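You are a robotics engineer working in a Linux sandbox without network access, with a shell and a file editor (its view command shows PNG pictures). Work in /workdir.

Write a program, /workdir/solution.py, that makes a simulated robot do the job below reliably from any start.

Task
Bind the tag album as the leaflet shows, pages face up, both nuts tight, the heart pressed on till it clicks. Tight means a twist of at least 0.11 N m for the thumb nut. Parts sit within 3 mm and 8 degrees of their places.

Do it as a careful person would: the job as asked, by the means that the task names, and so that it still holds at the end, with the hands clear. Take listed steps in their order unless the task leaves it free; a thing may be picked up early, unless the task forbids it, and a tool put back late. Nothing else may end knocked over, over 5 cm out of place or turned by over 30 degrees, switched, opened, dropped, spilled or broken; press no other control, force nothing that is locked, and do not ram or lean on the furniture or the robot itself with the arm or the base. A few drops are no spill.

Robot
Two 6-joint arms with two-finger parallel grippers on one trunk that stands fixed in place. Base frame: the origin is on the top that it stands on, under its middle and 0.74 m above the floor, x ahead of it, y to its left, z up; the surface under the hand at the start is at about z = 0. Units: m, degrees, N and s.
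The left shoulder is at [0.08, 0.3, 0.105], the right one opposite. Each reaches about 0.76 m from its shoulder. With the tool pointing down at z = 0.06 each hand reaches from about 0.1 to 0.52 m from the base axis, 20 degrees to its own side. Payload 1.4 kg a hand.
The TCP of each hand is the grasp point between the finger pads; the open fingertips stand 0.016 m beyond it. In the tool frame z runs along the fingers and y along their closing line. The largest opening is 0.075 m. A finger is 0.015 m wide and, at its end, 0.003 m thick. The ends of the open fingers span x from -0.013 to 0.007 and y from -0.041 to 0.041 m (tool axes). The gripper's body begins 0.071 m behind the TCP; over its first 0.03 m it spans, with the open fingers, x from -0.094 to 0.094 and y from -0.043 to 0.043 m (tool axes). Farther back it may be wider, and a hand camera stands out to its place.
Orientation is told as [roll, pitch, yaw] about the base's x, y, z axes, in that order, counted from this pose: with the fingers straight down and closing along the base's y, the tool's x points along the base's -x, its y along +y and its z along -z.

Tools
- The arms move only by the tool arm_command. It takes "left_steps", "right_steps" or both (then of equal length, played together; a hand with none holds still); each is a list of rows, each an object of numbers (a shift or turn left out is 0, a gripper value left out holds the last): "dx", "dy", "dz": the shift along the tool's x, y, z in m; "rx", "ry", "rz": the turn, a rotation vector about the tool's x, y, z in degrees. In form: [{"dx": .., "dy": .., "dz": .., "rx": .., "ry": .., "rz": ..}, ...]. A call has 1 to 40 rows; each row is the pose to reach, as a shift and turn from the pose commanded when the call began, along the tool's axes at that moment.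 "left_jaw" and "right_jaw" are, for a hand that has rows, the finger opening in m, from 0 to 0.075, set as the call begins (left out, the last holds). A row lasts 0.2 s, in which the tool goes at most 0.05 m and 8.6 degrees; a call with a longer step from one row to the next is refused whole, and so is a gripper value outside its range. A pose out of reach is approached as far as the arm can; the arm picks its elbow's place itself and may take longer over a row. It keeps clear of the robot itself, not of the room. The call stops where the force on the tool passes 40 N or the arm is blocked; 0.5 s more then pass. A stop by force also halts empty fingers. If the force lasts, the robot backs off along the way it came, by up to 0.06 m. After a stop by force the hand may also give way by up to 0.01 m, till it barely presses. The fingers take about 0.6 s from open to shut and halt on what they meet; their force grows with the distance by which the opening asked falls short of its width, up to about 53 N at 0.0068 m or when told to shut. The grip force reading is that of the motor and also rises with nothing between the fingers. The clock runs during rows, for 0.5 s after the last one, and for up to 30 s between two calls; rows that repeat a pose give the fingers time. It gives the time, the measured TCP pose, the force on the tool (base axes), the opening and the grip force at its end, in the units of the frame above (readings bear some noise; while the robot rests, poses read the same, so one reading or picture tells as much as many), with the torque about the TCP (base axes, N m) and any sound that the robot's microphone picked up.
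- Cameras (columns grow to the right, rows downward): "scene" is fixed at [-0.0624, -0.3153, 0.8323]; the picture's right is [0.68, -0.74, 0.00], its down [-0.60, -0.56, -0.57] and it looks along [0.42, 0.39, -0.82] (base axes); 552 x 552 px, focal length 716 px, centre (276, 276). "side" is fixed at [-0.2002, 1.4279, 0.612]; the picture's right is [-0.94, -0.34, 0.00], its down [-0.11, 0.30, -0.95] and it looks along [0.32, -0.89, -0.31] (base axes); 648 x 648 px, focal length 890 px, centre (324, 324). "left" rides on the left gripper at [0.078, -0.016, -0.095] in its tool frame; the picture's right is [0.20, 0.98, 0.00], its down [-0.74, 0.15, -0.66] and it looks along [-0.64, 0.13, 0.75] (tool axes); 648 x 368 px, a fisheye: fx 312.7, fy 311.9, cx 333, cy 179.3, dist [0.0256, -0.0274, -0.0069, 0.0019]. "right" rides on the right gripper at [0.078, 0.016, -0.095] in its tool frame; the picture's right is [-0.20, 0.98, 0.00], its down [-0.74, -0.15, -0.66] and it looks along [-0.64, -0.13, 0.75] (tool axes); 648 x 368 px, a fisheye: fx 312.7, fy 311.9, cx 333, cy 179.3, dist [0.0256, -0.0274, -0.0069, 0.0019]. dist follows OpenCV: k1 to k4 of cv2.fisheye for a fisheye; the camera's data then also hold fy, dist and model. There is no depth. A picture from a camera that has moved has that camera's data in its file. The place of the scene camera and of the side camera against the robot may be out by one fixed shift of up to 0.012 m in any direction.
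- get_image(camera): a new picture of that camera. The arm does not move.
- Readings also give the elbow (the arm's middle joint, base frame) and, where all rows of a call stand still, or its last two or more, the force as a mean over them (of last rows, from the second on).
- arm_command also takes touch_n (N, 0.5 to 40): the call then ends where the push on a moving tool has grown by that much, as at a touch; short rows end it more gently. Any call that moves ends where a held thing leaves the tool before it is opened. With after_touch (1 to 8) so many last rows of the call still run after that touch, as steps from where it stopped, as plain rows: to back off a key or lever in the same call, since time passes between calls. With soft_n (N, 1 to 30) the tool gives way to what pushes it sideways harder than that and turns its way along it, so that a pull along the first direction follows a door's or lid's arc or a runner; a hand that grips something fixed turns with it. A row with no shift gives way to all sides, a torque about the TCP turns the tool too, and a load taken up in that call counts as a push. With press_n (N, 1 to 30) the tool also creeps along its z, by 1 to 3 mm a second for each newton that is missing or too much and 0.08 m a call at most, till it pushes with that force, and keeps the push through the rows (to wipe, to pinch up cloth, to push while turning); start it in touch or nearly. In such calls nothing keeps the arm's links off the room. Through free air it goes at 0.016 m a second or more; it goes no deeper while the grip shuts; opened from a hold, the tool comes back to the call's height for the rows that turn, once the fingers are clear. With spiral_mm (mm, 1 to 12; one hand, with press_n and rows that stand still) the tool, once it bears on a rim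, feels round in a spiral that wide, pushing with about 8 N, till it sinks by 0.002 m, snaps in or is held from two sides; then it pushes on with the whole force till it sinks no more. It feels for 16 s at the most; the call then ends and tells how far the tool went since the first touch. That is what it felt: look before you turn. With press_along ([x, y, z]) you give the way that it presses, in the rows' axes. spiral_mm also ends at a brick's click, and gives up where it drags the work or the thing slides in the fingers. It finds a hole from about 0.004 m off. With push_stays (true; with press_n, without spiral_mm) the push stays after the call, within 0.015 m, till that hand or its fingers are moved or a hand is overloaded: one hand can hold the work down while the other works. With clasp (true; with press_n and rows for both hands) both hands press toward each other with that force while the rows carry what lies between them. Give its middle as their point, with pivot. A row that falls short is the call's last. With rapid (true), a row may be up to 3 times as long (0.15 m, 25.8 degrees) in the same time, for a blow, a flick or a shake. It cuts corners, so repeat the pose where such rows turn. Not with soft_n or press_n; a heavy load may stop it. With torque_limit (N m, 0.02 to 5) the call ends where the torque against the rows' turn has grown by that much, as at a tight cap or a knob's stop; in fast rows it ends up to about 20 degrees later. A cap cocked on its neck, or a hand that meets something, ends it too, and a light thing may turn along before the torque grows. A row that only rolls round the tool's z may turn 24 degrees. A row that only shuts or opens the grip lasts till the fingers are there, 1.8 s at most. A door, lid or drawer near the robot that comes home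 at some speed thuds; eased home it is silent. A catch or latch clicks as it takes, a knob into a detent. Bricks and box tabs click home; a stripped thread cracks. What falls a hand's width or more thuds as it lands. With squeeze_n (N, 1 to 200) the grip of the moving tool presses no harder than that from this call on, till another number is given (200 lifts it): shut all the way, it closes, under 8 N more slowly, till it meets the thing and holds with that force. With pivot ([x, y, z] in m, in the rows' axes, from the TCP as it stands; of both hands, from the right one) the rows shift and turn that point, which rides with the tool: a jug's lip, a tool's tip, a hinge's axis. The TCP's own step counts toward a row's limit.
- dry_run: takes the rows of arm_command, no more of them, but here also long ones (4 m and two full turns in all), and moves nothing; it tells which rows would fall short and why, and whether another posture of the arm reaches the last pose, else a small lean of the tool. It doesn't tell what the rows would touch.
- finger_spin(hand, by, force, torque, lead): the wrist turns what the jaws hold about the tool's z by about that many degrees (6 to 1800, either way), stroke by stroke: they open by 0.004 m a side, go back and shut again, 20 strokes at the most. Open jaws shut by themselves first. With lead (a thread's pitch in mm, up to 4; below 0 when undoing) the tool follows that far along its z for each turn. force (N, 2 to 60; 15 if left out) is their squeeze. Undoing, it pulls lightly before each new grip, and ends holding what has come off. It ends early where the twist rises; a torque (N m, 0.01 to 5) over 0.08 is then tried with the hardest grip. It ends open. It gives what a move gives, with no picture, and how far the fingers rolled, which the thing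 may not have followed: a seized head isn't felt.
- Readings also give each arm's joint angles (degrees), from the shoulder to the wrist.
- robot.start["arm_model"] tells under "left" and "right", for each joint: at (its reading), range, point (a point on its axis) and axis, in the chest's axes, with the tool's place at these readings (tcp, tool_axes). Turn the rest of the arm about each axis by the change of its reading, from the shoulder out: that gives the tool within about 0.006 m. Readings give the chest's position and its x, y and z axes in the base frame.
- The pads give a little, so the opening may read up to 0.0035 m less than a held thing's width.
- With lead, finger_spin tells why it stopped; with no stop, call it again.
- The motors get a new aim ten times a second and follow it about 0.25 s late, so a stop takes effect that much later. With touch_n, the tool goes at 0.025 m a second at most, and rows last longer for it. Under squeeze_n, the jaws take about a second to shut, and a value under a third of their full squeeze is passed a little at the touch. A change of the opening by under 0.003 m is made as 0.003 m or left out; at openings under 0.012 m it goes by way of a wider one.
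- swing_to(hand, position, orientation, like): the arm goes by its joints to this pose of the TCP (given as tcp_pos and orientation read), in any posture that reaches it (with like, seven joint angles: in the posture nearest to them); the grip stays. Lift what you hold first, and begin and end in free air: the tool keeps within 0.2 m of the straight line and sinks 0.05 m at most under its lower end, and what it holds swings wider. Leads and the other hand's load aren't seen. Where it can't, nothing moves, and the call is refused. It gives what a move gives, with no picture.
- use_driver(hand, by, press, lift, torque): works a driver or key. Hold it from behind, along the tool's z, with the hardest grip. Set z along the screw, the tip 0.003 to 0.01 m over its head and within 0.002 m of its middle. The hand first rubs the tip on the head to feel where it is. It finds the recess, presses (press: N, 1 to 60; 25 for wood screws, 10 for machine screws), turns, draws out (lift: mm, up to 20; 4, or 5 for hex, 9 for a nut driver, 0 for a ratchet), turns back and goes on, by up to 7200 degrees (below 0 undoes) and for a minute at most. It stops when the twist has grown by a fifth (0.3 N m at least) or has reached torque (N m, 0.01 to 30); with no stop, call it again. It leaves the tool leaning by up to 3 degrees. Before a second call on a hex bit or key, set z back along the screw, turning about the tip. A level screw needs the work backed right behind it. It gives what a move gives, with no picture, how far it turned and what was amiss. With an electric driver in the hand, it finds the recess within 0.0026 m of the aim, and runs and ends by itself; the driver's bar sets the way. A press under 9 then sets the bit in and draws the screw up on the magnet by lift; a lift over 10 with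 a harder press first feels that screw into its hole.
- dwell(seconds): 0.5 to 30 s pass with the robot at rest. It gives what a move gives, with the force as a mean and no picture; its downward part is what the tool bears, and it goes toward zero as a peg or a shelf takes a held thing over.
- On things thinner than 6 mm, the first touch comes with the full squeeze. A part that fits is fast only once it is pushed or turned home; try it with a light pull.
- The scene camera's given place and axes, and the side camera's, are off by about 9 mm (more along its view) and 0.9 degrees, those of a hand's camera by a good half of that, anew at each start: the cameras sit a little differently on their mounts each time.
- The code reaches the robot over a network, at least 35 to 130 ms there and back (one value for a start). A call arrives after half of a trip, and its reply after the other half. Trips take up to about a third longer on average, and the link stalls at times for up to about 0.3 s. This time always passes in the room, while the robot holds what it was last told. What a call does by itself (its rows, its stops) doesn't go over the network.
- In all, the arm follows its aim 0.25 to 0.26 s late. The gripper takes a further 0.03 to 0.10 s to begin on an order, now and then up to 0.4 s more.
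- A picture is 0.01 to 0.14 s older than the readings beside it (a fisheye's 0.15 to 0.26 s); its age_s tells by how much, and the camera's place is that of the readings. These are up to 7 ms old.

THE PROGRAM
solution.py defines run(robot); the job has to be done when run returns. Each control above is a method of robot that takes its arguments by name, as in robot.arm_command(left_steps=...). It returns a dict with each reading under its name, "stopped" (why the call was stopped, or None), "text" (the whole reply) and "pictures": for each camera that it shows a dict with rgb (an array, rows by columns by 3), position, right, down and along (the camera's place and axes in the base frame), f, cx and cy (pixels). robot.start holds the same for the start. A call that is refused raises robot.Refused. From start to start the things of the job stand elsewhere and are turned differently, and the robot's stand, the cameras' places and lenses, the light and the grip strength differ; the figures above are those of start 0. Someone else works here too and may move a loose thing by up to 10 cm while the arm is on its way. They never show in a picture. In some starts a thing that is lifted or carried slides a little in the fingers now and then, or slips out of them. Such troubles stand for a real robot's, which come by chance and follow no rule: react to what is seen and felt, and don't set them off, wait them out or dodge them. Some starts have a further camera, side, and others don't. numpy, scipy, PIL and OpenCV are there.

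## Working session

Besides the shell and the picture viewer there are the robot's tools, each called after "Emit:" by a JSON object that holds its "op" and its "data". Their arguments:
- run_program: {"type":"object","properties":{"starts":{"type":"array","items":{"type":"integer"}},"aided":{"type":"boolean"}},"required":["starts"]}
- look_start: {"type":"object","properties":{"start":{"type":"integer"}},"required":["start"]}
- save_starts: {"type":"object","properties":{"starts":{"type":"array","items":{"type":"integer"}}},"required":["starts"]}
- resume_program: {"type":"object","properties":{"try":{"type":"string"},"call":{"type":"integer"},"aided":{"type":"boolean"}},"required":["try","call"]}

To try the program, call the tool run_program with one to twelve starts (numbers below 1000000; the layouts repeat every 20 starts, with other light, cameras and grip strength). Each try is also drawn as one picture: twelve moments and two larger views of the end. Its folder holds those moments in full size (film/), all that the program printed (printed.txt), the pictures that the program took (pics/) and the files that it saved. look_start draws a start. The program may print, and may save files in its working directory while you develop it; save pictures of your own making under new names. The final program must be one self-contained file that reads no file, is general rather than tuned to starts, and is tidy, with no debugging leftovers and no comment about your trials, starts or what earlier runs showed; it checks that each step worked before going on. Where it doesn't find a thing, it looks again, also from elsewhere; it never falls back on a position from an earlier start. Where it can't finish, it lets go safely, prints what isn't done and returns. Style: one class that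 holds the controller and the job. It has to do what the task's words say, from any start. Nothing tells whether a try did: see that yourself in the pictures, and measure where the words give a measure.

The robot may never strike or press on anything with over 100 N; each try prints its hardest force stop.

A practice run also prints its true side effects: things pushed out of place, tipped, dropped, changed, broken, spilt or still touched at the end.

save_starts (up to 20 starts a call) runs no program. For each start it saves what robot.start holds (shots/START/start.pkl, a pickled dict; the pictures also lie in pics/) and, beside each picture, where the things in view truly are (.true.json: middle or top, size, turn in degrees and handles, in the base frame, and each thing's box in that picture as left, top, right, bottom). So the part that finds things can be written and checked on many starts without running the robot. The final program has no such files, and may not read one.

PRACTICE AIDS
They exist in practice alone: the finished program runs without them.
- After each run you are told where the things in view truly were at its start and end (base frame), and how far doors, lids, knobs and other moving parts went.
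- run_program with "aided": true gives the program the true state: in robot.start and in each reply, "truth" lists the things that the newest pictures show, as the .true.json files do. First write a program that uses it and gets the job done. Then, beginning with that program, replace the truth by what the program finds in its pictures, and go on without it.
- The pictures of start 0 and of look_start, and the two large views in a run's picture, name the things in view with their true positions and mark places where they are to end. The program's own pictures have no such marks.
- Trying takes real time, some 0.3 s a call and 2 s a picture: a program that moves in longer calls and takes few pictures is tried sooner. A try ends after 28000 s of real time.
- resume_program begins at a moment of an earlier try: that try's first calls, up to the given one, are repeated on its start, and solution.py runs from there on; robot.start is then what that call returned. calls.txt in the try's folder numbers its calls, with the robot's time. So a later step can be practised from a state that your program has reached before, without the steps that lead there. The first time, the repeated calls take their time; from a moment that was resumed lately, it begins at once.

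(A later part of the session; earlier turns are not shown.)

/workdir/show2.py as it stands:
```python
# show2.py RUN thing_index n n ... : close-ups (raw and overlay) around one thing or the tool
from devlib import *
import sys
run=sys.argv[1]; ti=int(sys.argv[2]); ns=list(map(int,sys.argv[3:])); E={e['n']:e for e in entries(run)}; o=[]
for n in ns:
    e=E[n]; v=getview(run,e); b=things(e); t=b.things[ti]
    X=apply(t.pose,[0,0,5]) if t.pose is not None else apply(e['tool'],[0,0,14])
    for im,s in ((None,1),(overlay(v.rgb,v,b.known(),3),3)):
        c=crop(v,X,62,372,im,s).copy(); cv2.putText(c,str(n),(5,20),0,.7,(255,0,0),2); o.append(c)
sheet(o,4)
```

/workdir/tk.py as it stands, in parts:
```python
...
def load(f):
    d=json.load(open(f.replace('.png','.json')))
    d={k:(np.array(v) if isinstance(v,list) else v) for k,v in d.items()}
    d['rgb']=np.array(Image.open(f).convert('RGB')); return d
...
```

Emit:
{"op": "run_program", "data": {"starts": [2,3,7,15], "aided": true}}

```text
start 2: the program ran to its end; ended at 1474 s after 527 calls; force stops 0; side effects: none; picture: runs/036_start2/film.png
truly, at the start (base frame, m): spine strip middle [0.207, 0.055, 0.021], turned 0.0 degrees; album page middle [0.277, 0.37, 0.022], turned -90.0 degrees; spine strip middle [0.207, 0.009, 0.021], turned 0.0 degrees; album page middle [0.177, 0.37, 0.022], turned -90.0 degrees; spine strip middle [0.207, -0.037, 0.021], turned 0.0 degrees; album page middle [0.372, 0.37, 0.022], turned -90.0 degrees; spine strip middle [0.207, -0.083, 0.021], turned 0.0 degrees; album front cover middle [0.367, -0.025, 0.023], turned -90.0 degrees; thumb nut middle [0.303, 0.108, 0.017], turned 170.0 degrees; thumb nut middle [0.37, 0.224, 0.017], turned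 163.0 degrees; heart brad middle [0.376, 0.106, 0.018], turned 38.0 degrees; folded teal t-shirt middle [0.232, -0.234, 0.03], turned -89.0 degrees; folded teal t-shirt middle [0.238, -0.229, 0.01], turned -91.0 degrees; album kit board middle [0.272, 0.17, 0.01], turned -90.0 degrees; album leaflet middle [0.545, 0.135, 0.133], turned -88.0 degrees; album back cover middle [0.237, 0.17, 0.029], turned -90.0 degrees
truly, at the end (base frame, m): spine strip middle [0.256, 0.17, 0.015], turned -91.0 degrees; album page middle [0.237, 0.171, 0.021], turned -91.0 degrees; spine strip middle [0.256, 0.17, 0.022], turned -91.0 degrees; album page middle [0.238, 0.17, 0.028], turned -91.0 degrees; spine strip middle [0.256, 0.169, 0.029], turned -91.0 degrees; album page middle [0.237, 0.17, 0.035], turned -91.0 degrees; spine strip middle [0.256, 0.169, 0.036], turned -91.0 degrees; album front cover middle [0.237, 0.17, 0.043], turned -91.0 degrees; thumb nut middle [0.256, 0.21, 0.047], turned -159.0 degrees; thumb nut middle [0.256, 0.13, 0.047], turned 161.0 degrees; heart brad middle [0.229, 0.139, 0.049], turned -91.0 degrees; folded teal t-shirt middle [0.232, -0.234, 0.03], turned -89.0 degrees; folded teal t-shirt middle [0.238, -0.229, 0.01], turned -91.0 degrees; yellow t-shirt middle [0.264, 0.583, 0.037], its own corners (two of the hem, then the upper outer ends) [[0.278, 0.534, 0.005], [0.218, 0.552, 0.006], [0.177, 0.581, 0.005], [0.277, 0.618, 0.006]], the middle of its top edge [0.218, 0.565, 0.051], 18% lying open; t-shirt basket middle [0.252, 0.58, 0.033], turned 0.0 degrees; album back cover middle [0.237, 0.17, 0.029], turned -90.0 degrees
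-89.81   0.     0.18]
  dips 1
== pink page call 153 t 380
TAKE 155 pink page left grip [  0. -20.  15.] [-90.   0.   0.]
  held: opening 55.3 grip [ -0.09 -20.34  14.3 ] [-89.81  -0.09   0.32]
  dips 1
== spine strip call 175 t 431
TAKE 177 spine strip left grip [ 0.   0.  17.7] [-90.   0.   0.]
  held: opening 15.2 grip [-0.05  0.55 17.13] [-90.06   0.13   0.24]
  dips 3
== front cover call 207 t 510
TAKE 209 front cover left grip [-0.    2.91 15.77] [-90. -12.   0.]
  held: opening 55.3 grip [-0.01  3.06 14.69] [-89.76 -11.76  -0.09]
  dips 3
== thumb nut call 235 t 578
TAKE 240 thumb nut left grip [ 0.  0. 20.] [-120.    0.    0.]
  held: opening 19.0 grip [-0.15 -0.32 20.13] [-120.14   -0.15   -0.11]
  stroke 258 left 31 z 37.3 twist 0.06
  stroke 266 left 31 z 37.1 twist 0.04
  stroke 272 left 31 z 36.4 twist 0.04
  stroke 280 left 31 z 35.9 twist 0.08
  stroke 288 left 31 z 35.2 twist 0.01
  stroke 294 left 31 z 34.0 twist 0.04
  stroke 300 left 31 z 33.6 twist 0.07
  stroke 308 left 31 z 32.7 twist 0.00
  stroke 316 left 31 z 32.0 twist 0.25
  stroke 324 left 31 z 31.7 twist 0.24
== thumb nut call 326 t 867
TAKE 331 thumb nut left grip [ 0.  0. 20.] [-120.    0.    0.]
  held: opening 19.1 grip [-0.14 -0.31 19.85] [-119.89    0.3    -0.14]
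  stroke 350 left 31 z 35.5 twist 0.07
  stroke 358 left 31 z 36.2 twist 0.07
  stroke 366 left 31 z 35.5 twist 0.06
  stroke 374 left 31 z 35.2 twist 0.02
  stroke 380 left 31 z 34.3 twist 0.02
  stroke 388 left 31 z 33.6 twist 0.06
  stroke 394 left 31 z 33.0 twist 0.08
  stroke 400 left 31 z 32.6 twist 0.07
  stroke 406 left 31 z 31.7 twist 0.13
  stroke 414 left 31 z 31.5 twist 0.20
  stroke 420 left 31 z 31.3 twist 0.17
  stroke 426 left 31 z 31.4 twist 0.16
  stroke 432 left 31 z 31.4 twist 0.25
  stroke 438 left 31 z 31.5 twist 0.21
  stroke 446 left 31 z 31.6 twist 0.28
Setback: the thumb nut does not come tight [446].
  stroke 459 left 31 z 31.5 twist 0.21
  stroke 465 left 31 z 31.4 twist 0.28
  stroke 471 left 31 z 31.5 twist 0.29
== heart call 473 t 1343
TAKE 479 heart left grip [ 1.85  0.   18.88] [180.  13.   0.]
  held: opening 27.0 grip [ 2.42 -0.32 19.  ] [-179.68   10.1    -1.38]
LAYBY 487 heart [ 45.  -85.    5.3] 45.00000000000001
TAKE 494 heart left grip [ 5.  0. 19.] [0. 0. 0.]
  held: opening 26.9 grip [ 4.68 -0.05 19.13] [ 0.11 -0.04  0.2 ]
   [522 arm_command] None | left joints allow a turn about the tool's z of: [160.0, -80.0] / heard: snap
The album is bound.
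cpu 90.125880326 t 1473.7

start 3: the program ran to its end; ended at 92 s after 52 calls; force stops 0; side effects: none; picture: runs/036_start3/film.png
truly, at the start (base frame, m): spine strip middle [0.257, -0.045, 0.021], turned 0.0 degrees; album page middle [0.327, 0.27, 0.022], turned -90.0 degrees; spine strip middle [0.257, -0.091, 0.021], turned 0.0 degrees; album page middle [0.227, 0.27, 0.022], turned -90.0 degrees; spine strip middle [0.257, -0.137, 0.021], turned 0.0 degrees; album page middle [0.422, 0.27, 0.022], turned -90.0 degrees; spine strip middle [0.257, -0.183, 0.021], turned 0.0 degrees; album front cover middle [0.417, -0.125, 0.023], turned -90.0 degrees; thumb nut middle [0.38, 0.162, 0.017], turned -80.0 degrees; thumb nut middle [0.341, -0.091, 0.017], turned 103.0 degrees; heart brad middle [0.46, 0.146, 0.018], turned -24.0 degrees; folded teal t-shirt middle [0.282, -0.334, 0.03], turned -89.0 degrees; folded teal t-shirt middle [0.288, -0.329, 0.01], turned -91.0 degrees; yellow t-shirt middle [0.314, 0.483, 0.037], its own corners (two of the hem, then the upper outer ends) [[0.328, 0.434, 0.005], [0.268, 0.452, 0.006], [0.227, 0.481, 0.005], [0.327, 0.518, 0.006]], the middle of its top edge [0.268, 0.465, 0.051], 18% lying open; t-shirt basket middle [0.302, 0.48, 0.033], turned 0.0 degrees; album kit board middle [0.322, 0.07, 0.01], turned -90.0 degrees
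truly, at the end (base frame, m): spine strip middle [0.284, 0.046, 0.019], turned -70.0 degrees; album page middle [0.327, 0.27, 0.022], turned -90.0 degrees; spine strip middle [0.257, -0.091, 0.021], turned 0.0 degrees; album page middle [0.227, 0.27, 0.022], turned -90.0 degrees; spine strip middle [0.257, -0.137, 0.021], turned 0.0 degrees; album page middle [0.422, 0.27, 0.022], turned -90.0 degrees; spine strip middle [0.257, -0.183, 0.021], turned 0.0 degrees; album front cover middle [0.417, -0.125, 0.023], turned -90.0 degrees; thumb nut middle [0.38, 0.162, 0.017], turned -80.0 degrees; thumb nut middle [0.341, -0.091, 0.017], turned 103.0 degrees; heart brad middle [0.46, 0.146, 0.018], turned -24.0 degrees; folded teal t-shirt middle [0.282, -0.334, 0.03], turned -89.0 degrees; yellow t-shirt middle [0.314, 0.483, 0.037], its own corners (two of the hem, then the upper outer ends) [[0.328, 0.434, 0.005], [0.268, 0.452, 0.006], [0.227, 0.481, 0.005], [0.327, 0.518, 0.006]], the middle of its top edge [0.268, 0.465, 0.051], 18% lying open; folded teal t-shirt middle [0.288, -0.329, 0.01], turned -91.0 degrees; t-shirt basket middle [0.302, 0.48, 0.033], turned 0.0 degrees; album back cover middle [0.287, 0.07, 0.029], turned -90.0 degrees
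  search 5 thumb nut (array([  19.09, -161.61,    0.  ]), 0, 0)
  search 5 thumb nut (array([58.67, 91.99,  0.  ]), 0, 0)
  search 5 heart (array([137.24,  74.5 ,   5.32]), 67, 0)
== spine strip call 10 t 39
TAKE 13 spine strip left grip [ 0.   0.  17.7] [-90.   0.   0.]
  held: opening 15.2 grip [ 0.14 -0.38 17.32] [-90.12   0.05   0.4 ]
   [21 arm_command] stopped in row 18 (left hand): the held thing left the tool; the commanded pose is now the measured one | left joints allow a turn about the tool's z of: [80.0, -160.0] / stopped in row 18 (left hand): the held thing left the tool; the commanded pose is now the measured one
Setback: the left arm was stopped: stopped in row 18 (left hand): the held thing left the tool; the commanded pose is now the measured one [21].
  search 23 spine strip (array([-38.24, -24.77,   6.03]), 20, 0)
Setback: the spine strip is out of reach [27].
Setback: the spine strip is out of reach [31].
Setback: the spine strip is out of reach [35].
Setback: the spine strip is out of reach [39].
Setback: the spine strip is out of reach [43].
Setback: the spine strip is out of reach [47].
Setback: the spine strip is out of reach [51].
Stopping: the spine strip could not be put in its place [51].
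Not in place: spine strip, green page, spine strip, blue page, spine strip, pink page, spine strip, front cover, thumb nut, thumb nut, heart.
cpu 16.007713493 t 91.5

start 7: the program ran to its end; ended at 3133 s after 1076 calls; force stops 0; side effects: none; picture: runs/036_start7/film.png
truly, at the start (base frame, m): spine strip middle [0.307, -0.095, 0.021], turned 0.0 degrees; album page middle [0.377, 0.22, 0.022], turned -90.0 degrees; spine strip middle [0.307, -0.141, 0.021], turned 0.0 degrees; album page middle [0.277, 0.22, 0.022], turned -90.0 degrees; spine strip middle [0.307, -0.187, 0.021], turned 0.0 degrees; album page middle [0.472, 0.22, 0.022], turned -90.0 degrees; spine strip middle [0.307, -0.233, 0.021], turned 0.0 degrees; album front cover middle [0.467, -0.175, 0.023], turned -90.0 degrees; thumb nut middle [0.506, 0.001, 0.017], turned -163.0 degrees; thumb nut middle [0.5, 0.092, 0.017], turned -81.0 degrees; heart brad middle [0.407, -0.073, 0.018], turned 151.0 degrees; folded teal t-shirt middle [0.332, -0.384, 0.03], turned -89.0 degrees; folded teal t-shirt middle [0.338, -0.379, 0.01], turned -91.0 degrees; yellow t-shirt middle [0.364, 0.433, 0.037], its own corners (two of the hem, then the upper outer ends) [[0.378, 0.384, 0.005], [0.318, 0.402, 0.006], [0.277, 0.431, 0.005], [0.377, 0.468, 0.006]], the middle of its top edge [0.318, 0.415, 0.051], 18% lying open; t-shirt basket middle [0.352, 0.43, 0.033], turned 0.0 degrees; album kit board middle [0.372, 0.02, 0.01], turned -90.0 degrees
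truly, at the end (base frame, m): spine strip middle [0.356, 0.02, 0.015], turned -90.0 degrees; album page middle [0.337, 0.02, 0.021], turned -90.0 degrees; spine strip middle [0.356, 0.02, 0.022], turned 90.0 degrees; album page middle [0.337, 0.02, 0.028], turned -90.0 degrees; spine strip middle [0.356, 0.02, 0.029], turned 90.0 degrees; album page middle [0.337, 0.02, 0.035], turned -90.0 degrees; spine strip middle [0.356, 0.02, 0.036], turned 90.0 degrees; album front cover middle [0.337, 0.02, 0.043], turned -90.0 degrees; thumb nut middle [0.356, -0.02, 0.047], turned -139.0 degrees; thumb nut middle [0.356, 0.06, 0.047], turned 34.0 degrees; heart brad middle [0.329, -0.011, 0.049], turned -89.0 degrees; folded teal t-shirt middle [0.332, -0.384, 0.03], turned -89.0 degrees; yellow t-shirt middle [0.364, 0.433, 0.037], its own corners (two of the hem, then the upper outer ends) [[0.378, 0.384, 0.005], [0.318, 0.402, 0.006], [0.277, 0.431, 0.005], [0.377, 0.468, 0.006]], the middle of its top edge [0.318, 0.415, 0.051], 18% lying open; folded teal t-shirt middle [0.338, -0.379, 0.01], turned -91.0 degrees; t-shirt basket middle [0.352, 0.43, 0.033], turned 0.0 degrees; album back cover middle [0.337, 0.02, 0.029], turned -90.0 degrees
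 the commanded pose is now the measured one | left joints allow a turn about the tool's z of: [150.0, -90.0] / stopped in row 13 (left hand): the held thing left the tool; the commanded pose is now the measured one
Setback: the left arm was stopped: stopped in row 13 (left hand): the held thing left the tool; the commanded pose is now the measured one [789].
  stroke 805 left 31 z 31.0 twist 0.16
  stroke 813 left 31 z 30.6 twist 0.21
  stroke 819 left 31 z 30.8 twist 0.29
  stroke 827 left 31 z 31.1 twist 0.31
== thumb nut call 833 t 2428
TAKE 844 thumb nut left grip [-2.85  4.93 20.77] [-60. -24.   0.]
  held: opening 18.9 grip [-2.57  4.44 21.19] [-59.95 -24.16  -0.02]
LAYBY 851 thumb nut [ 75. -85.   0.] 0.0
   [853 arm_command] stopped in row 2 (left hand): the force on the tool changed by as much as was asked; the commanded pose now lies on the row's line, as far along as the tool got | left joints allow a turn about the tool's z of: [100.0, -140.0] / stopped in row 2 (left hand): the force on the tool changed by as much as was asked; the commanded pose now lies on the row's line, as far along as the tool got
TAKE 859 thumb nut right grip [ 0.  0. 20.] [-60.   0.   0.]
  held: opening 19.1 grip [-0.27  0.46 20.12] [-59.88   0.04  -0.01]
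  stroke 881 right 31 z 36.5 twist 0.09
  stroke 889 right 31 z 36.5 twist 0.06
  stroke 897 right 31 z 35.7 twist 0.09
  stroke 905 right 31 z 35.4 twist 0.07
  stroke 915 right 31 z 34.5 twist 0.06
  stroke 923 right 31 z 33.6 twist 0.04
  stroke 929 right 31 z 32.8 twist 0.07
  stroke 937 right 31 z 32.6 twist 0.07
  stroke 943 right 31 z 31.7 twist 0.16
  stroke 951 right 31 z 31.8 twist 0.15
  stroke 957 right 31 z 31.6 twist 0.27
  stroke 965 right 31 z 31.7 twist 0.23
  stroke 973 right 31 z 31.3 twist 0.20
  stroke 981 right 31 z 31.4 twist 0.26
  stroke 987 right 31 z 31.7 twist 0.31
Setback: the thumb nut does not come tight [987].
  stroke 1006 right 31 z 31.4 twist 0.32
  stroke 1012 right 31 z 31.7 twist 0.28
== heart call 1014 t 2980
TAKE 1022 heart right grip [ 1.85  0.   18.88] [180.  13.   0.]
  held: opening 27.1 grip [ 3.12 -0.31 18.64] [-178.49    9.55   -0.89]
LAYBY 1033 heart [ 45.  -85.    5.3] -45.00000000000001
TAKE 1040 heart right grip [-1.14  0.   19.69] [  0. -26.   0.]
  held: opening 26.9 grip [-1.24 -0.01 20.52] [ -0.53 -26.05   0.27]
   [1071 arm_command] None | right joints allow a turn about the tool's z of: [70.0, -170.0] / heard: snap
The album is bound.
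cpu 154.491935159 t 3132.7

start 15: the program ran to its end; ended at 2391 s after 848 calls; force stops 0; side effects: none; picture: runs/036_start15/film.png
truly, at the start (base frame, m): spine strip middle [0.257, -0.145, 0.021], turned 0.0 degrees; album page middle [0.327, 0.17, 0.022], turned -90.0 degrees; spine strip middle [0.257, -0.191, 0.021], turned 0.0 degrees; album page middle [0.227, 0.17, 0.022], turned -90.0 degrees; spine strip middle [0.257, -0.237, 0.021], turned 0.0 degrees; album page middle [0.422, 0.17, 0.022], turned -90.0 degrees; spine strip middle [0.257, -0.283, 0.021], turned 0.0 degrees; album front cover middle [0.417, -0.225, 0.023], turned -90.0 degrees; thumb nut middle [0.47, -0.176, 0.017], turned -83.0 degrees; thumb nut middle [0.308, 0.07, 0.017], turned 51.0 degrees; heart brad middle [0.396, 0.016, 0.018], turned -144.0 degrees; yellow t-shirt middle [0.314, 0.383, 0.037], its own corners (two of the hem, then the upper outer ends) [[0.328, 0.334, 0.005], [0.268, 0.352, 0.006], [0.227, 0.381, 0.005], [0.327, 0.418, 0.006]], the middle of its top edge [0.268, 0.365, 0.051], 18% lying open; t-shirt basket middle [0.302, 0.38, 0.033], turned 0.0 degrees; folded teal t-shirt middle [0.282, -0.434, 0.03], turned -89.0 degrees; folded teal t-shirt middle [0.288, -0.429, 0.01], turned -91.0 degrees; album kit board middle [0.322, -0.03, 0.01], turned -90.0 degrees
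truly, at the end (base frame, m): spine strip middle [0.306, -0.03, 0.015], turned 90.0 degrees; album page middle [0.287, -0.03, 0.021], turned -90.0 degrees; spine strip middle [0.306, -0.03, 0.022], turned 91.0 degrees; album page middle [0.287, -0.029, 0.028], turned -90.0 degrees; spine strip middle [0.306, -0.03, 0.029], turned 90.0 degrees; album page middle [0.286, -0.03, 0.035], turned -90.0 degrees; spine strip middle [0.305, -0.03, 0.036], turned 90.0 degrees; album front cover middle [0.287, -0.029, 0.043], turned -91.0 degrees; thumb nut middle [0.306, -0.07, 0.047], turned -68.0 degrees; thumb nut middle [0.306, 0.01, 0.047], turned 47.0 degrees; heart brad middle [0.278, -0.06, 0.049], turned -89.0 degrees; yellow t-shirt middle [0.314, 0.383, 0.037], its own corners (two of the hem, then the upper outer ends) [[0.328, 0.334, 0.005], [0.268, 0.352, 0.006], [0.227, 0.381, 0.005], [0.327, 0.418, 0.006]], the middle of its top edge [0.268, 0.365, 0.051], 18% lying open; folded teal t-shirt middle [0.282, -0.434, 0.03], turned -89.0 degrees; t-shirt basket middle [0.302, 0.38, 0.033], turned 0.0 degrees; folded teal t-shirt middle [0.288, -0.429, 0.01], turned -91.0 degrees; red tape gun middle [0.111, 0.67, 0.029], turned 0.0 degrees
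was stopped: stopped in row 13 (left hand): the held thing left the tool; the commanded pose is now the measured one [525].
  stroke 544 left 31 z 31.2 twist 0.25
  stroke 554 left 31 z 30.6 twist 0.13
  stroke 562 left 31 z 30.6 twist 0.17
  stroke 570 left 31 z 30.6 twist 0.19
  stroke 576 left 31 z 30.7 twist 0.33
   [581 arm_command] stopped in row 15 (left hand): the held thing left the tool; the commanded pose is now the measured one | left joints allow a turn about the tool's z of: [130.0, -110.0] / stopped in row 15 (left hand): the held thing left the tool; the commanded pose is now the measured one
Setback: the left arm was stopped: stopped in row 15 (left hand): the held thing left the tool; the commanded pose is now the measured one [582].
  stroke 598 left 31 z 31.0 twist 0.19
  stroke 606 left 31 z 30.5 twist 0.25
  stroke 614 left 31 z 30.7 twist 0.25
== thumb nut call 618 t 1723
TAKE 629 thumb nut right grip [-2.52  1.46 20.77] [-30. -12.   0.]
  search 631 thumb nut None
Setback: the thumb nut is not where it was seen [631].
  search 635 thumb nut None
  search 637 thumb nut (array([ 148.31, -146.22,    0.  ]), 0, 0)
TAKE 648 thumb nut right grip [-2.52  1.46 20.77] [-30. -12.   0.]
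  held: opening 19.3 grip [-4.57  2.69 16.95] [-29.53 -11.48  -0.48]
LAYBY 659 thumb nut [ 45. -85.   0.] 0.0
TAKE 666 thumb nut right grip [ 0.  0. 20.] [-60.   0.   0.]
  held: opening 18.9 grip [-0.05  0.01 19.95] [-60.07  -0.16   0.15]
  stroke 684 right 31 z 35.9 twist 0.08
  stroke 690 right 31 z 35.6 twist -0.01
  stroke 698 right 31 z 35.0 twist 0.07
  stroke 704 right 31 z 34.4 twist 0.04
  stroke 712 right 31 z 33.8 twist 0.04
  stroke 718 right 31 z 33.0 twist 0.09
  stroke 726 right 31 z 32.2 twist 0.03
  stroke 732 right 31 z 31.7 twist 0.03
  stroke 740 right 31 z 31.2 twist 0.18
  stroke 746 right 31 z 30.6 twist 0.18
  stroke 754 right 31 z 30.7 twist 0.23
  stroke 760 right 31 z 30.5 twist 0.21
  stroke 768 right 31 z 30.6 twist 0.18
  stroke 774 right 31 z 30.7 twist 0.32
  stroke 782 right 31 z 30.7 twist 0.30
Setback: the thumb nut does not come tight [782].
  stroke 801 right 31 z 30.6 twist 0.25
  stroke 809 right 31 z 30.8 twist 0.27
== heart call 811 t 2290
TAKE 813 heart right grip [ 1.85  0.   19.8 ] [  0. -13.   0.]
  held: opening 26.9 grip [ 1.85 -0.44 19.37] [  0.74 -12.37   1.66]
   [843 arm_command] None | right joints allow a turn about the tool's z of: [70.0, -170.0] / heard: snap
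The album is bound.
cpu 135.341318574 t 2390.5
```

```bash
cd /workdir; cut -c1-170 runs/036_start7/printed.txt | grep -v "^  held\|^TAKE" | head -120
```

```text
  search 5 thumb nut (array([128.56,  71.63,   0.  ]), 0, 0)
  search 5 thumb nut (array([134.17, -19.54,   0.  ]), 0, 0)
  search 5 heart (array([ 36.74, -94.93,   3.31]), -120, 1)
== spine strip call 10 t 38
  dips 1
== green page call 40 t 116
  dips 1
== spine strip call 64 t 171
  dips 8
== blue page call 126 t 329
  dips 1
== spine strip call 155 t 403
  dips 1
== pink page call 176 t 460
  dips 1
== spine strip call 199 t 522
  dips 1
== front cover call 224 t 586
  dips 2
== thumb nut call 252 t 651
  stroke 280 left 31 z 37.0 twist 0.04
  stroke 290 left 31 z 36.6 twist 0.04
  stroke 298 left 31 z 35.9 twist 0.00
  stroke 306 left 31 z 35.4 twist 0.06
  stroke 314 left 31 z 34.7 twist 0.02
  stroke 322 left 31 z 34.0 twist 0.12
  stroke 330 left 31 z 33.1 twist 0.03
  stroke 336 left 31 z 32.9 twist 0.05
  stroke 344 left 31 z 32.4 twist 0.21
   [347 arm_command] stopped in row 17 (left hand): the held thing left the tool; the commanded pose is now the measured one | left joints allow a turn about the tool's z
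Setback: the left arm was stopped: stopped in row 17 (left hand): the held thing left the tool; the commanded pose is now the measured one [348].
  stroke 364 left 31 z 32.0 twist 0.20
  stroke 370 left 31 z 31.3 twist 0.20
  stroke 378 left 31 z 31.2 twist 0.19
  stroke 386 left 31 z 31.1 twist 0.19
  stroke 392 left 31 z 31.1 twist 0.23
  stroke 400 left 31 z 31.3 twist 0.29
  stroke 408 left 31 z 31.2 twist 0.24
  stroke 416 left 31 z 31.2 twist 0.20
  stroke 422 left 31 z 31.0 twist 0.17
  stroke 430 left 31 z 31.0 twist 0.25
  stroke 438 left 31 z 31.4 twist 0.23
  stroke 444 left 31 z 31.5 twist 0.22
  stroke 452 left 31 z 31.2 twist 0.20
  stroke 458 left 31 z 31.4 twist 0.20
Setback: the thumb nut does not come tight [458].
  stroke 475 left 31 z 31.3 twist 0.16
  stroke 483 left 31 z 31.4 twist 0.18
  stroke 489 left 31 z 31.3 twist 0.16
  stroke 499 left 31 z 31.3 twist 0.18
  stroke 507 left 31 z 31.3 twist 0.24
  stroke 515 left 31 z 31.0 twist 0.12
  stroke 521 left 31 z 31.3 twist 0.25
  stroke 529 left 31 z 31.3 twist 0.27
  stroke 535 left 31 z 31.4 twist 0.26
  stroke 543 left 31 z 31.3 twist 0.29
  stroke 551 left 31 z 31.2 twist 0.29
  stroke 557 left 31 z 31.1 twist 0.24
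  stroke 565 left 31 z 31.2 twist 0.21
  stroke 571 left 31 z 31.2 twist 0.20
Setback: the thumb nut does not come tight [571].
  stroke 588 left 31 z 31.3 twist 0.18
  stroke 596 left 31 z 31.2 twist 0.17
  stroke 604 left 31 z 31.2 twist 0.16
  stroke 610 left 31 z 31.2 twist 0.23
  stroke 618 left 31 z 31.1 twist 0.26
  stroke 624 left 31 z 31.3 twist 0.19
  stroke 632 left 31 z 31.0 twist 0.15
  stroke 638 left 31 z 30.9 twist 0.26
   [645 arm_command] stopped in row 17 (left hand): the held thing left the tool; the commanded pose is now the measured one | left joints allow a turn about the tool's z
Setback: the left arm was stopped: stopped in row 17 (left hand): the held thing left the tool; the commanded pose is now the measured one [646].
  stroke 663 left 31 z 32.0 twist 0.19
  stroke 671 left 31 z 31.1 twist 0.15
  stroke 677 left 31 z 31.1 twist 0.17
  stroke 683 left 31 z 31.3 twist 0.20
  stroke 691 left 31 z 31.2 twist 0.20
  stroke 697 left 31 z 31.1 twist 0.19
  stroke 705 left 31 z 31.5 twist 0.19
  stroke 713 left 31 z 31.2 twist 0.16
  stroke 721 left 31 z 31.4 twist 0.14
  stroke 727 left 31 z 31.3 twist 0.16
  stroke 735 left 31 z 31.4 twist 0.17
   [738 arm_command] stopped in row 17 (left hand): the held thing left the tool; the commanded pose is now the measured one | left joints allow a turn about the tool's z
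Setback: the left arm was stopped: stopped in row 17 (left hand): the held thing left the tool; the commanded pose is now the measured one [739].
  stroke 757 left 31 z 31.9 twist 0.17
  stroke 765 left 31 z 31.3 twist 0.20
  stroke 771 left 31 z 31.2 twist 0.21
  stroke 777 left 31 z 31.3 twist 0.18
  stroke 785 left 31 z 31.2 twist 0.20
   [788 arm_command] stopped in row 13 (left hand): the held thing left the tool; the commanded pose is now the measured one | left joints allow a turn about the tool's z
Setback: the left arm was stopped: stopped in row 13 (left hand): the held thing left the tool; the commanded pose is now the measured one [789].
  stroke 805 left 31 z 31.0 twist 0.16
  stroke 813 left 31 z 30.6 twist 0.21
  stroke 819 left 31 z 30.8 twist 0.29
  stroke 827 left 31 z 31.1 twist 0.31
== thumb nut call 833 t 2428
LAYBY 851 thumb nut [ 75. -85.   0.] 0.0
   [853 arm_command] stopped in row 2 (left hand): the force on the tool changed by as much as was asked; the commanded pose now lies on the row's line, as far along as t
  stroke 881 right 31 z 36.5 twist 0.09
  stroke 889 right 31 z 36.5 twist 0.06
  stroke 897 right 31 z 35.7 twist 0.09
  stroke 905 right 31 z 35.4 twist 0.07
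  stroke 915 right 31 z 34.5 twist 0.06
  stroke 923 right 31 z 33.6 twist 0.04
  stroke 929 right 31 z 32.8 twist 0.07
  stroke 937 right 31 z 32.6 twist 0.07
  stroke 943 right 31 z 31.7 twist 0.16
  stroke 951 right 31 z 31.8 twist 0.15
  stroke 957 right 31 z 31.6 twist 0.27
  stroke 965 right 31 z 31.7 twist 0.23
  stroke 973 right 31 z 31.3 twist 0.20
  stroke 981 right 31 z 31.4 twist 0.26
  stroke 987 right 31 z 31.7 twist 0.31
Setback: the thumb nut does not come tight [987].
  stroke 1006 right 31 z 31.4 twist 0.32
  stroke 1012 right 31 z 31.7 twist 0.28
== heart call 1014 t 2980
LAYBY 1033 heart [ 45.  -85.    5.3] -45.00000000000001
   [1071 arm_command] None | right joints allow a turn about the tool's z of: [70.0, -170.0] / heard: snap
The album is bound.
```

```bash
cd /workdir; cut -c1-170 runs/036_start15/printed.txt | grep -v "^  held\|^TAKE" | head -70;  cut -c1-170 runs/036_start2/printed.txt | grep -v "^  held\|^TAKE" | head -22
```

```text
  search 10 thumb nut (array([-13.69,  99.57,   0.  ]), 0, 0)
  search 10 thumb nut None
  search 10 heart (array([75.45, 44.72,  2.31]), -50, 4)
  search 12 thumb nut (array([ 147.75, -145.09,    0.  ]), 0, 0)
== spine strip call 17 t 69
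  dips 4
== green page call 53 t 156
  dips 1
== spine strip call 79 t 223
  dips 8
== blue page call 134 t 363
  dips 8
== spine strip call 198 t 519
  dips 1
== pink page call 224 t 582
  dips 1
== spine strip call 249 t 648
  dips 4
== front cover call 284 t 738
  dips 2
== thumb nut call 308 t 796
  stroke 336 left 31 z 36.7 twist 0.01
  stroke 342 left 31 z 36.2 twist 0.05
  stroke 350 left 31 z 35.4 twist 0.10
  stroke 358 left 31 z 35.0 twist 0.04
  stroke 368 left 31 z 34.3 twist 0.05
  stroke 374 left 31 z 33.4 twist 0.04
  stroke 382 left 31 z 32.9 twist 0.05
  stroke 390 left 31 z 32.3 twist 0.06
  stroke 398 left 31 z 31.5 twist 0.19
  stroke 408 left 31 z 30.9 twist 0.20
  stroke 414 left 31 z 30.8 twist 0.31
  stroke 422 left 31 z 30.8 twist 0.13
  stroke 430 left 31 z 30.9 twist 0.20
  stroke 438 left 31 z 30.8 twist 0.32
   [441 arm_command] stopped in row 19 (left hand): the held thing left the tool; the commanded pose is now the measured one | left joints allow a turn about the tool's z
Setback: the left arm was stopped: stopped in row 19 (left hand): the held thing left the tool; the commanded pose is now the measured one [442].
  stroke 459 left 31 z 30.9 twist 0.24
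  stroke 469 left 31 z 30.8 twist 0.25
  stroke 477 left 31 z 30.8 twist 0.24
  stroke 485 left 31 z 30.7 twist 0.30
  stroke 491 left 31 z 30.6 twist 0.38
  stroke 497 left 31 z 30.6 twist 0.43
  stroke 505 left 31 z 30.7 twist 0.30
  stroke 511 left 31 z 30.8 twist 0.29
  stroke 519 left 31 z 30.7 twist 0.30
   [524 arm_command] stopped in row 13 (left hand): the held thing left the tool; the commanded pose is now the measured one | left joints allow a turn about the tool's z
Setback: the left arm was stopped: stopped in row 13 (left hand): the held thing left the tool; the commanded pose is now the measured one [525].
  stroke 544 left 31 z 31.2 twist 0.25
  stroke 554 left 31 z 30.6 twist 0.13
  stroke 562 left 31 z 30.6 twist 0.17
  stroke 570 left 31 z 30.6 twist 0.19
  stroke 576 left 31 z 30.7 twist 0.33
   [581 arm_command] stopped in row 15 (left hand): the held thing left the tool; the commanded pose is now the measured one | left joints allow a turn about the tool's z
Setback: the left arm was stopped: stopped in row 15 (left hand): the held thing left the tool; the commanded pose is now the measured one [582].
  stroke 598 left 31 z 31.0 twist 0.19
  stroke 606 left 31 z 30.5 twist 0.25
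  stroke 614 left 31 z 30.7 twist 0.25
== thumb nut call 618 t 1723
  search 631 thumb nut None
Setback: the thumb nut is not where it was seen [631].
  search 635 thumb nut None
  search 637 thumb nut (array([ 148.31, -146.22,    0.  ]), 0, 0)
LAYBY 659 thumb nut [ 45. -85.   0.] 0.0
  stroke 684 right 31 z 35.9 twist 0.08
  stroke 690 right 31 z 35.6 twist -0.01
  stroke 698 right 31 z 35.0 twist 0.07
  stroke 704 right 31 z 34.4 twist 0.04
  stroke 712 right 31 z 33.8 twist 0.04
  stroke 718 right 31 z 33.0 twist 0.09
  search 5 thumb nut (array([ 31.38, -62.49,   0.  ]), 0, 0)
  search 5 thumb nut (array([98.47, 53.68,  0.  ]), 0, 0)
  search 5 heart None
  search 7 heart (array([104.12, -64.84,   5.5 ]), 128, 0)
== spine strip call 12 t 46
  dips 3
== green page call 43 t 128
  dips 1
== spine strip call 67 t 184
  dips 2
== blue page call 93 t 249
  dips 3
== spine strip call 133 t 329
  dips 1
== pink page call 153 t 380
  dips 1
== spine strip call 175 t 431
  dips 3
== front cover call 207 t 510
  dips 3
== thumb nut call 235 t 578
  stroke 258 left 31 z 37.3 twist 0.06
```

```bash
cd /workdir; cat > nt.py <<'P'
# nt.py RUN: strokes vs the nuts' true turn
import pickle,sys,numpy as np
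C=pickle.load(open(f'runs/{sys.argv[1]}/calls.pkl','rb')); lo=int(sys.argv[2]); hi=int(sys.argv[3])
last=None; sq=None; pend=None
for n,k,kw,o in C:
    if not lo<=n<=hi: continue
    if k=='get_image' and o.get('truth'):
        N=[t for t in o['truth'] if 'nut' in t['name'] and t['centre'][2]>.04]
        s=' '.join('z%.2f a%.1f'%(t['centre'][2]*1000,t.get('turn',t.get('yaw',0))) for t in N)
        if pend: print(pend,'->',s); pend=None
    if k=='arm_command':
        arm='left' if 'left_steps' in kw else 'right'
        if 'squeeze_n' in kw: sq=kw['squeeze_n']; g=o[arm+'_grasp_force']; w=o[arm+'_gripper_width']; t0=o[arm+'_wrist_torque'][2]; nx=n+1
        elif sq and n==nx and len(kw[arm+'_steps'])>15:
            pend='%d sq %d grip %.0f/%.0f w %.1f/%.1f T0 %.2f T %s F %s %s'%(n,sq,g,o[arm+'_grasp_force'],w*1000,o[arm+'_gripper_width']*1000,t0,o[arm+'_wrist_torque'],o[arm+'_force'],'STOP' if o['stopped'] else '')
P
python - <<'P'
import pickle
C=pickle.load(open('/workdir/runs/036_start7/calls.pkl','rb'))
for n,k,kw,o in C:
    if k=='get_image' and n>300: print([t for t in o['truth'] if 'nut' in t['name']]); break
P
python nt.py 036_start7 270 580
```

```text
[{'name': 'thumb nut', 'centre': [0.506, 0.001, 0.017], 'size': [0.02, 0.02, 0.012], 'yaw': -164.0, 'tilt': 0, 'foot_top_z': [0.011, 0.023]}, {'name': 'thumb nut', 'centre': [0.356, 0.06, 0.051], 'size': [0.02, 0.02, 0.012], 'yaw': -46.0, 'tilt': 0, 'foot_top_z': [0.045, 0.057]}]
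287 sq 15 grip 14/15 w 19.0/19.0 T0 0.01 T [-0.08, -0.01, 0.04] F [1.1, -1.0, -0.2]  -> z51.00 a178.0
295 sq 15 grip 14/14 w 19.0/19.0 T0 -0.02 T [0.02, -0.01, 0.0] F [3.1, -3.6, 1.1]  -> z51.00 a-46.0
303 sq 15 grip 14/14 w 19.0/19.0 T0 -0.02 T [-0.06, -0.01, 0.06] F [-1.2, 0.9, 0.3]  -> z50.00 a90.0
311 sq 15 grip 10/10 w 19.1/19.1 T0 -0.02 T [0.01, -0.01, 0.02] F [1.2, -1.6, -0.6]  -> z50.00 a-134.0
319 sq 15 grip 13/13 w 18.9/18.9 T0 -0.04 T [0.09, -0.01, 0.12] F [4.4, -4.2, 1.2]  -> z49.00 a1.0
327 sq 40 grip 35/34 w 18.6/18.6 T0 0.01 T [0.06, 0.11, 0.03] F [3.3, -3.1, 1.5]  -> z48.00 a137.0
333 sq 40 grip 35/35 w 18.6/18.6 T0 0.02 T [0.09, 0.1, 0.05] F [3.7, -3.0, 1.3]  -> z48.00 a-88.0
341 sq 40 grip 39/36 w 18.5/18.7 T0 0.04 T [0.03, 0.07, 0.21] F [3.9, -4.1, 1.9]  -> z47.00 a85.0
347 sq 40 grip 34/44 w 18.6/0.0 T0 0.02 T [-0.02, -0.02, -0.01] F [-2.7, 1.8, -0.7] STOP -> z47.00 a85.0
361 sq 40 grip 34/35 w 18.7/18.8 T0 -0.01 T [-0.04, -0.04, 0.2] F [1.2, -2.2, 0.7]  -> z47.00 a82.0
367 sq 40 grip 35/34 w 18.8/18.8 T0 -0.01 T [-0.01, -0.03, 0.2] F [0.9, -2.3, 1.9]  -> z47.00 a80.0
375 sq 40 grip 34/35 w 18.7/18.8 T0 0.01 T [-0.06, 0.08, 0.19] F [2.0, -1.7, 0.7]  -> z47.00 a78.0
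383 sq 40 grip 40/34 w 18.8/18.8 T0 -0.02 T [-0.03, 0.01, 0.19] F [1.3, -2.1, 0.9]  -> z47.00 a77.0
389 sq 40 grip 35/34 w 18.8/18.8 T0 -0.03 T [-0.06, -0.01, 0.23] F [0.2, -1.1, 0.5]  -> z47.00 a75.0
397 sq 40 grip 35/34 w 18.8/18.8 T0 0.01 T [-0.03, -0.07, 0.29] F [-3.2, 3.5, -2.2]  -> z47.00 a73.0
405 sq 40 grip 39/34 w 18.8/18.7 T0 0.04 T [-0.07, 0.02, 0.24] F [1.9, -1.3, 1.9]  -> z47.00 a72.0
413 sq 40 grip 35/34 w 18.8/18.8 T0 0.03 T [-0.09, -0.04, 0.2] F [1.4, -2.4, 1.4]  -> z47.00 a71.0
419 sq 40 grip 40/34 w 18.7/18.7 T0 0.00 T [-0.04, -0.02, 0.17] F [2.8, -2.3, 1.9]  -> z47.00 a69.0
427 sq 40 grip 34/34 w 18.7/18.7 T0 0.01 T [-0.13, -0.03, 0.25] F [1.3, -1.3, 2.0]  -> z47.00 a68.0
435 sq 45 grip 40/39 w 18.7/18.6 T0 0.01 T [-0.09, 0.03, 0.23] F [1.4, -2.4, 2.0]  -> z47.00 a66.0
441 sq 45 grip 40/40 w 18.6/18.6 T0 0.00 T [-0.11, 0.04, 0.22] F [0.2, -1.9, 1.4]  -> z47.00 a65.0
449 sq 45 grip 41/39 w 18.6/18.6 T0 0.02 T [-0.06, -0.03, 0.2] F [0.7, -1.2, 1.9]  -> z47.00 a64.0
455 sq 45 grip 40/40 w 18.6/18.6 T0 -0.01 T [-0.09, -0.01, 0.2] F [0.8, -1.7, 1.4]  -> z47.00 a62.0
472 sq 40 grip 40/34 w 18.5/18.6 T0 -0.01 T [-0.08, 0.01, 0.16] F [1.3, -1.8, 1.2]  -> z47.00 a61.0
480 sq 40 grip 35/35 w 18.6/18.5 T0 -0.06 T [-0.03, 0.01, 0.18] F [1.8, -1.8, 1.6]  -> z47.00 a60.0
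486 sq 40 grip 35/34 w 18.6/18.6 T0 -0.02 T [-0.01, 0.04, 0.16] F [2.6, -2.1, 1.6]  -> z47.00 a59.0
496 sq 40 grip 34/34 w 18.6/18.6 T0 -0.01 T [-0.01, 0.02, 0.18] F [2.7, -2.2, 0.3]  -> z47.00 a58.0
504 sq 40 grip 35/35 w 18.5/18.6 T0 -0.02 T [-0.04, 0.02, 0.24] F [0.2, -0.2, 1.6]  -> z47.00 a57.0
512 sq 40 grip 35/35 w 18.5/18.6 T0 0.04 T [0.16, 0.15, 0.12] F [3.4, -3.4, 1.3]  -> z47.00 a57.0
518 sq 45 grip 40/40 w 18.5/18.5 T0 -0.03 T [0.01, -0.02, 0.25] F [-1.6, 1.3, 0.8]  -> z47.00 a55.0
526 sq 45 grip 40/40 w 18.5/18.5 T0 -0.04 T [-0.01, 0.02, 0.27] F [1.6, -2.4, 1.8]  -> z47.00 a54.0
532 sq 45 grip 40/40 w 18.5/18.5 T0 -0.02 T [-0.03, -0.04, 0.26] F [1.3, -2.6, 1.4]  -> z47.00 a53.0
540 sq 45 grip 40/40 w 18.5/18.5 T0 -0.02 T [0.03, 0.08, 0.29] F [1.8, -2.3, 0.2]  -> z47.00 a52.0
548 sq 45 grip 40/40 w 18.5/18.5 T0 0.00 T [0.12, 0.12, 0.29] F [4.2, -3.4, 1.7]  -> z47.00 a51.0
554 sq 45 grip 40/40 w 18.5/18.5 T0 0.00 T [-0.03, -0.03, 0.24] F [0.9, -2.6, 1.2]  -> z47.00 a50.0
562 sq 45 grip 40/40 w 18.5/18.6 T0 0.00 T [-0.08, -0.03, 0.21] F [0.9, -0.9, 1.6]  -> z47.00 a49.0
```

```bash
cd /workdir; python show2.py 036_start3 5 23; python nt.py 036_start15 385 620 | cut -c1-150
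```

```text
19 sq 15 grip 14/15 w 15.2/15.2 T0 0.07 T [0.03, -0.02, -0.02] F [-0.5, -0.6, -0.2]  -> 
387 sq 40 grip 35/35 w 18.6/18.6 T0 -0.02 T [-0.06, 0.03, 0.06] F [-1.7, 2.1, 0.0]  -> z48.00 a-85.0
395 sq 40 grip 35/34 w 18.6/18.6 T0 -0.02 T [-0.03, -0.01, 0.19] F [1.8, -2.6, 0.4]  -> z47.00 a88.0
405 sq 40 grip 35/36 w 18.6/18.6 T0 -0.07 T [-0.04, -0.01, 0.2] F [-2.2, 2.5, -0.7]  -> z47.00 a86.0
411 sq 45 grip 41/41 w 18.4/18.6 T0 -0.01 T [-0.03, -0.03, 0.31] F [1.0, -1.4, 0.8]  -> z47.00 a81.0
419 sq 45 grip 40/41 w 18.4/18.4 T0 -0.02 T [-0.09, -0.01, 0.13] F [0.8, -1.1, 2.4]  -> z47.00 a79.0
427 sq 50 grip 47/47 w 18.4/18.4 T0 0.04 T [0.04, -0.01, 0.2] F [1.9, -1.1, 1.7]  -> z47.00 a76.0
435 sq 55 grip 59/59 w 18.4/18.6 T0 0.04 T [-0.06, 0.03, 0.32] F [0.6, -2.1, 0.8]  -> z47.00 a67.0
441 sq 55 grip 58/45 w 18.6/0.0 T0 -0.02 T [-0.06, -0.03, 0.04] F [1.0, -1.2, -0.9] STOP -> z47.00 a66.0
456 sq 40 grip 35/35 w 18.9/18.9 T0 -0.02 T [0.0, 0.09, 0.24] F [2.4, -2.8, 2.4]  -> z47.00 a65.0
466 sq 45 grip 41/41 w 18.9/18.6 T0 0.01 T [-0.06, 0.0, 0.25] F [1.5, -2.0, 0.8]  -> z47.00 a64.0
474 sq 45 grip 41/41 w 18.9/18.6 T0 0.00 T [-0.02, 0.06, 0.24] F [2.6, -2.2, 0.5]  -> z47.00 a62.0
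482 sq 50 grip 46/46 w 18.6/18.6 T0 -0.04 T [-0.06, 0.02, 0.3] F [0.0, -1.5, 2.7]  -> z47.00 a61.0
488 sq 50 grip 47/46 w 18.6/18.6 T0 0.03 T [0.05, 0.1, 0.38] F [2.1, -4.2, 1.6]  -> z47.00 a60.0
494 sq 50 grip 47/47 w 18.6/18.6 T0 -0.01 T [-0.05, -0.04, 0.43] F [-2.0, 2.1, 0.2]  -> z47.00 a58.0
502 sq 50 grip 46/47 w 18.6/18.6 T0 0.00 T [-0.1, -0.05, 0.3] F [-1.0, -1.2, 0.8]  -> z47.00 a57.0
508 sq 55 grip 59/59 w 18.6/18.4 T0 0.03 T [-0.07, 0.06, 0.29] F [1.1, -2.6, 1.9]  -> z47.00 a55.0
516 sq 60 grip 59/59 w 18.4/18.4 T0 0.04 T [-0.09, -0.04, 0.3] F [-1.2, 2.2, 0.0]  -> z47.00 a54.0
524 sq 65 grip 59/40 w 18.4/0.0 T0 -0.02 T [0.03, -0.06, 0.05] F [-0.6, 2.6, 0.1] STOP -> z47.00 a54.0
541 sq 40 grip 35/35 w 18.6/18.6 T0 -0.01 T [-0.03, -0.06, 0.25] F [-1.7, 1.0, 1.0]  -> z47.00 a53.0
551 sq 40 grip 35/35 w 18.6/18.6 T0 -0.02 T [-0.11, 0.01, 0.13] F [0.6, -2.0, 1.7]  -> z47.00 a52.0
559 sq 45 grip 40/40 w 18.6/18.6 T0 -0.04 T [-0.08, 0.03, 0.17] F [1.0, -0.6, 2.5]  -> z47.00 a51.0
567 sq 50 grip 46/47 w 18.4/18.4 T0 -0.02 T [-0.12, 0.0, 0.19] F [0.3, 0.9, 0.7]  -> z47.00 a50.0
573 sq 55 grip 59/59 w 18.4/18.4 T0 0.02 T [-0.11, 0.02, 0.33] F [0.7, -1.5, 1.4]  -> z47.00 a49.0
581 sq 55 grip 59/42 w 18.4/0.0 T0 -0.01 T [-0.09, -0.03, 0.01] F [0.0, -0.3, -0.8] STOP -> z47.00 a49.0
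595 sq 40 grip 35/35 w 18.6/18.6 T0 0.03 T [-0.02, 0.0, 0.19] F [0.8, -1.1, 1.2]  -> z47.00 a48.0
603 sq 45 grip 41/41 w 18.6/18.4 T0 0.00 T [-0.02, -0.01, 0.25] F [-1.6, 1.9, 0.1]  -> z47.00 a47.0
611 sq 45 grip 41/41 w 18.4/18.4 T0 -0.03 T [0.02, 0.11, 0.25] F [2.8, -4.1, 1.9]  -> z47.00 a46.0
```

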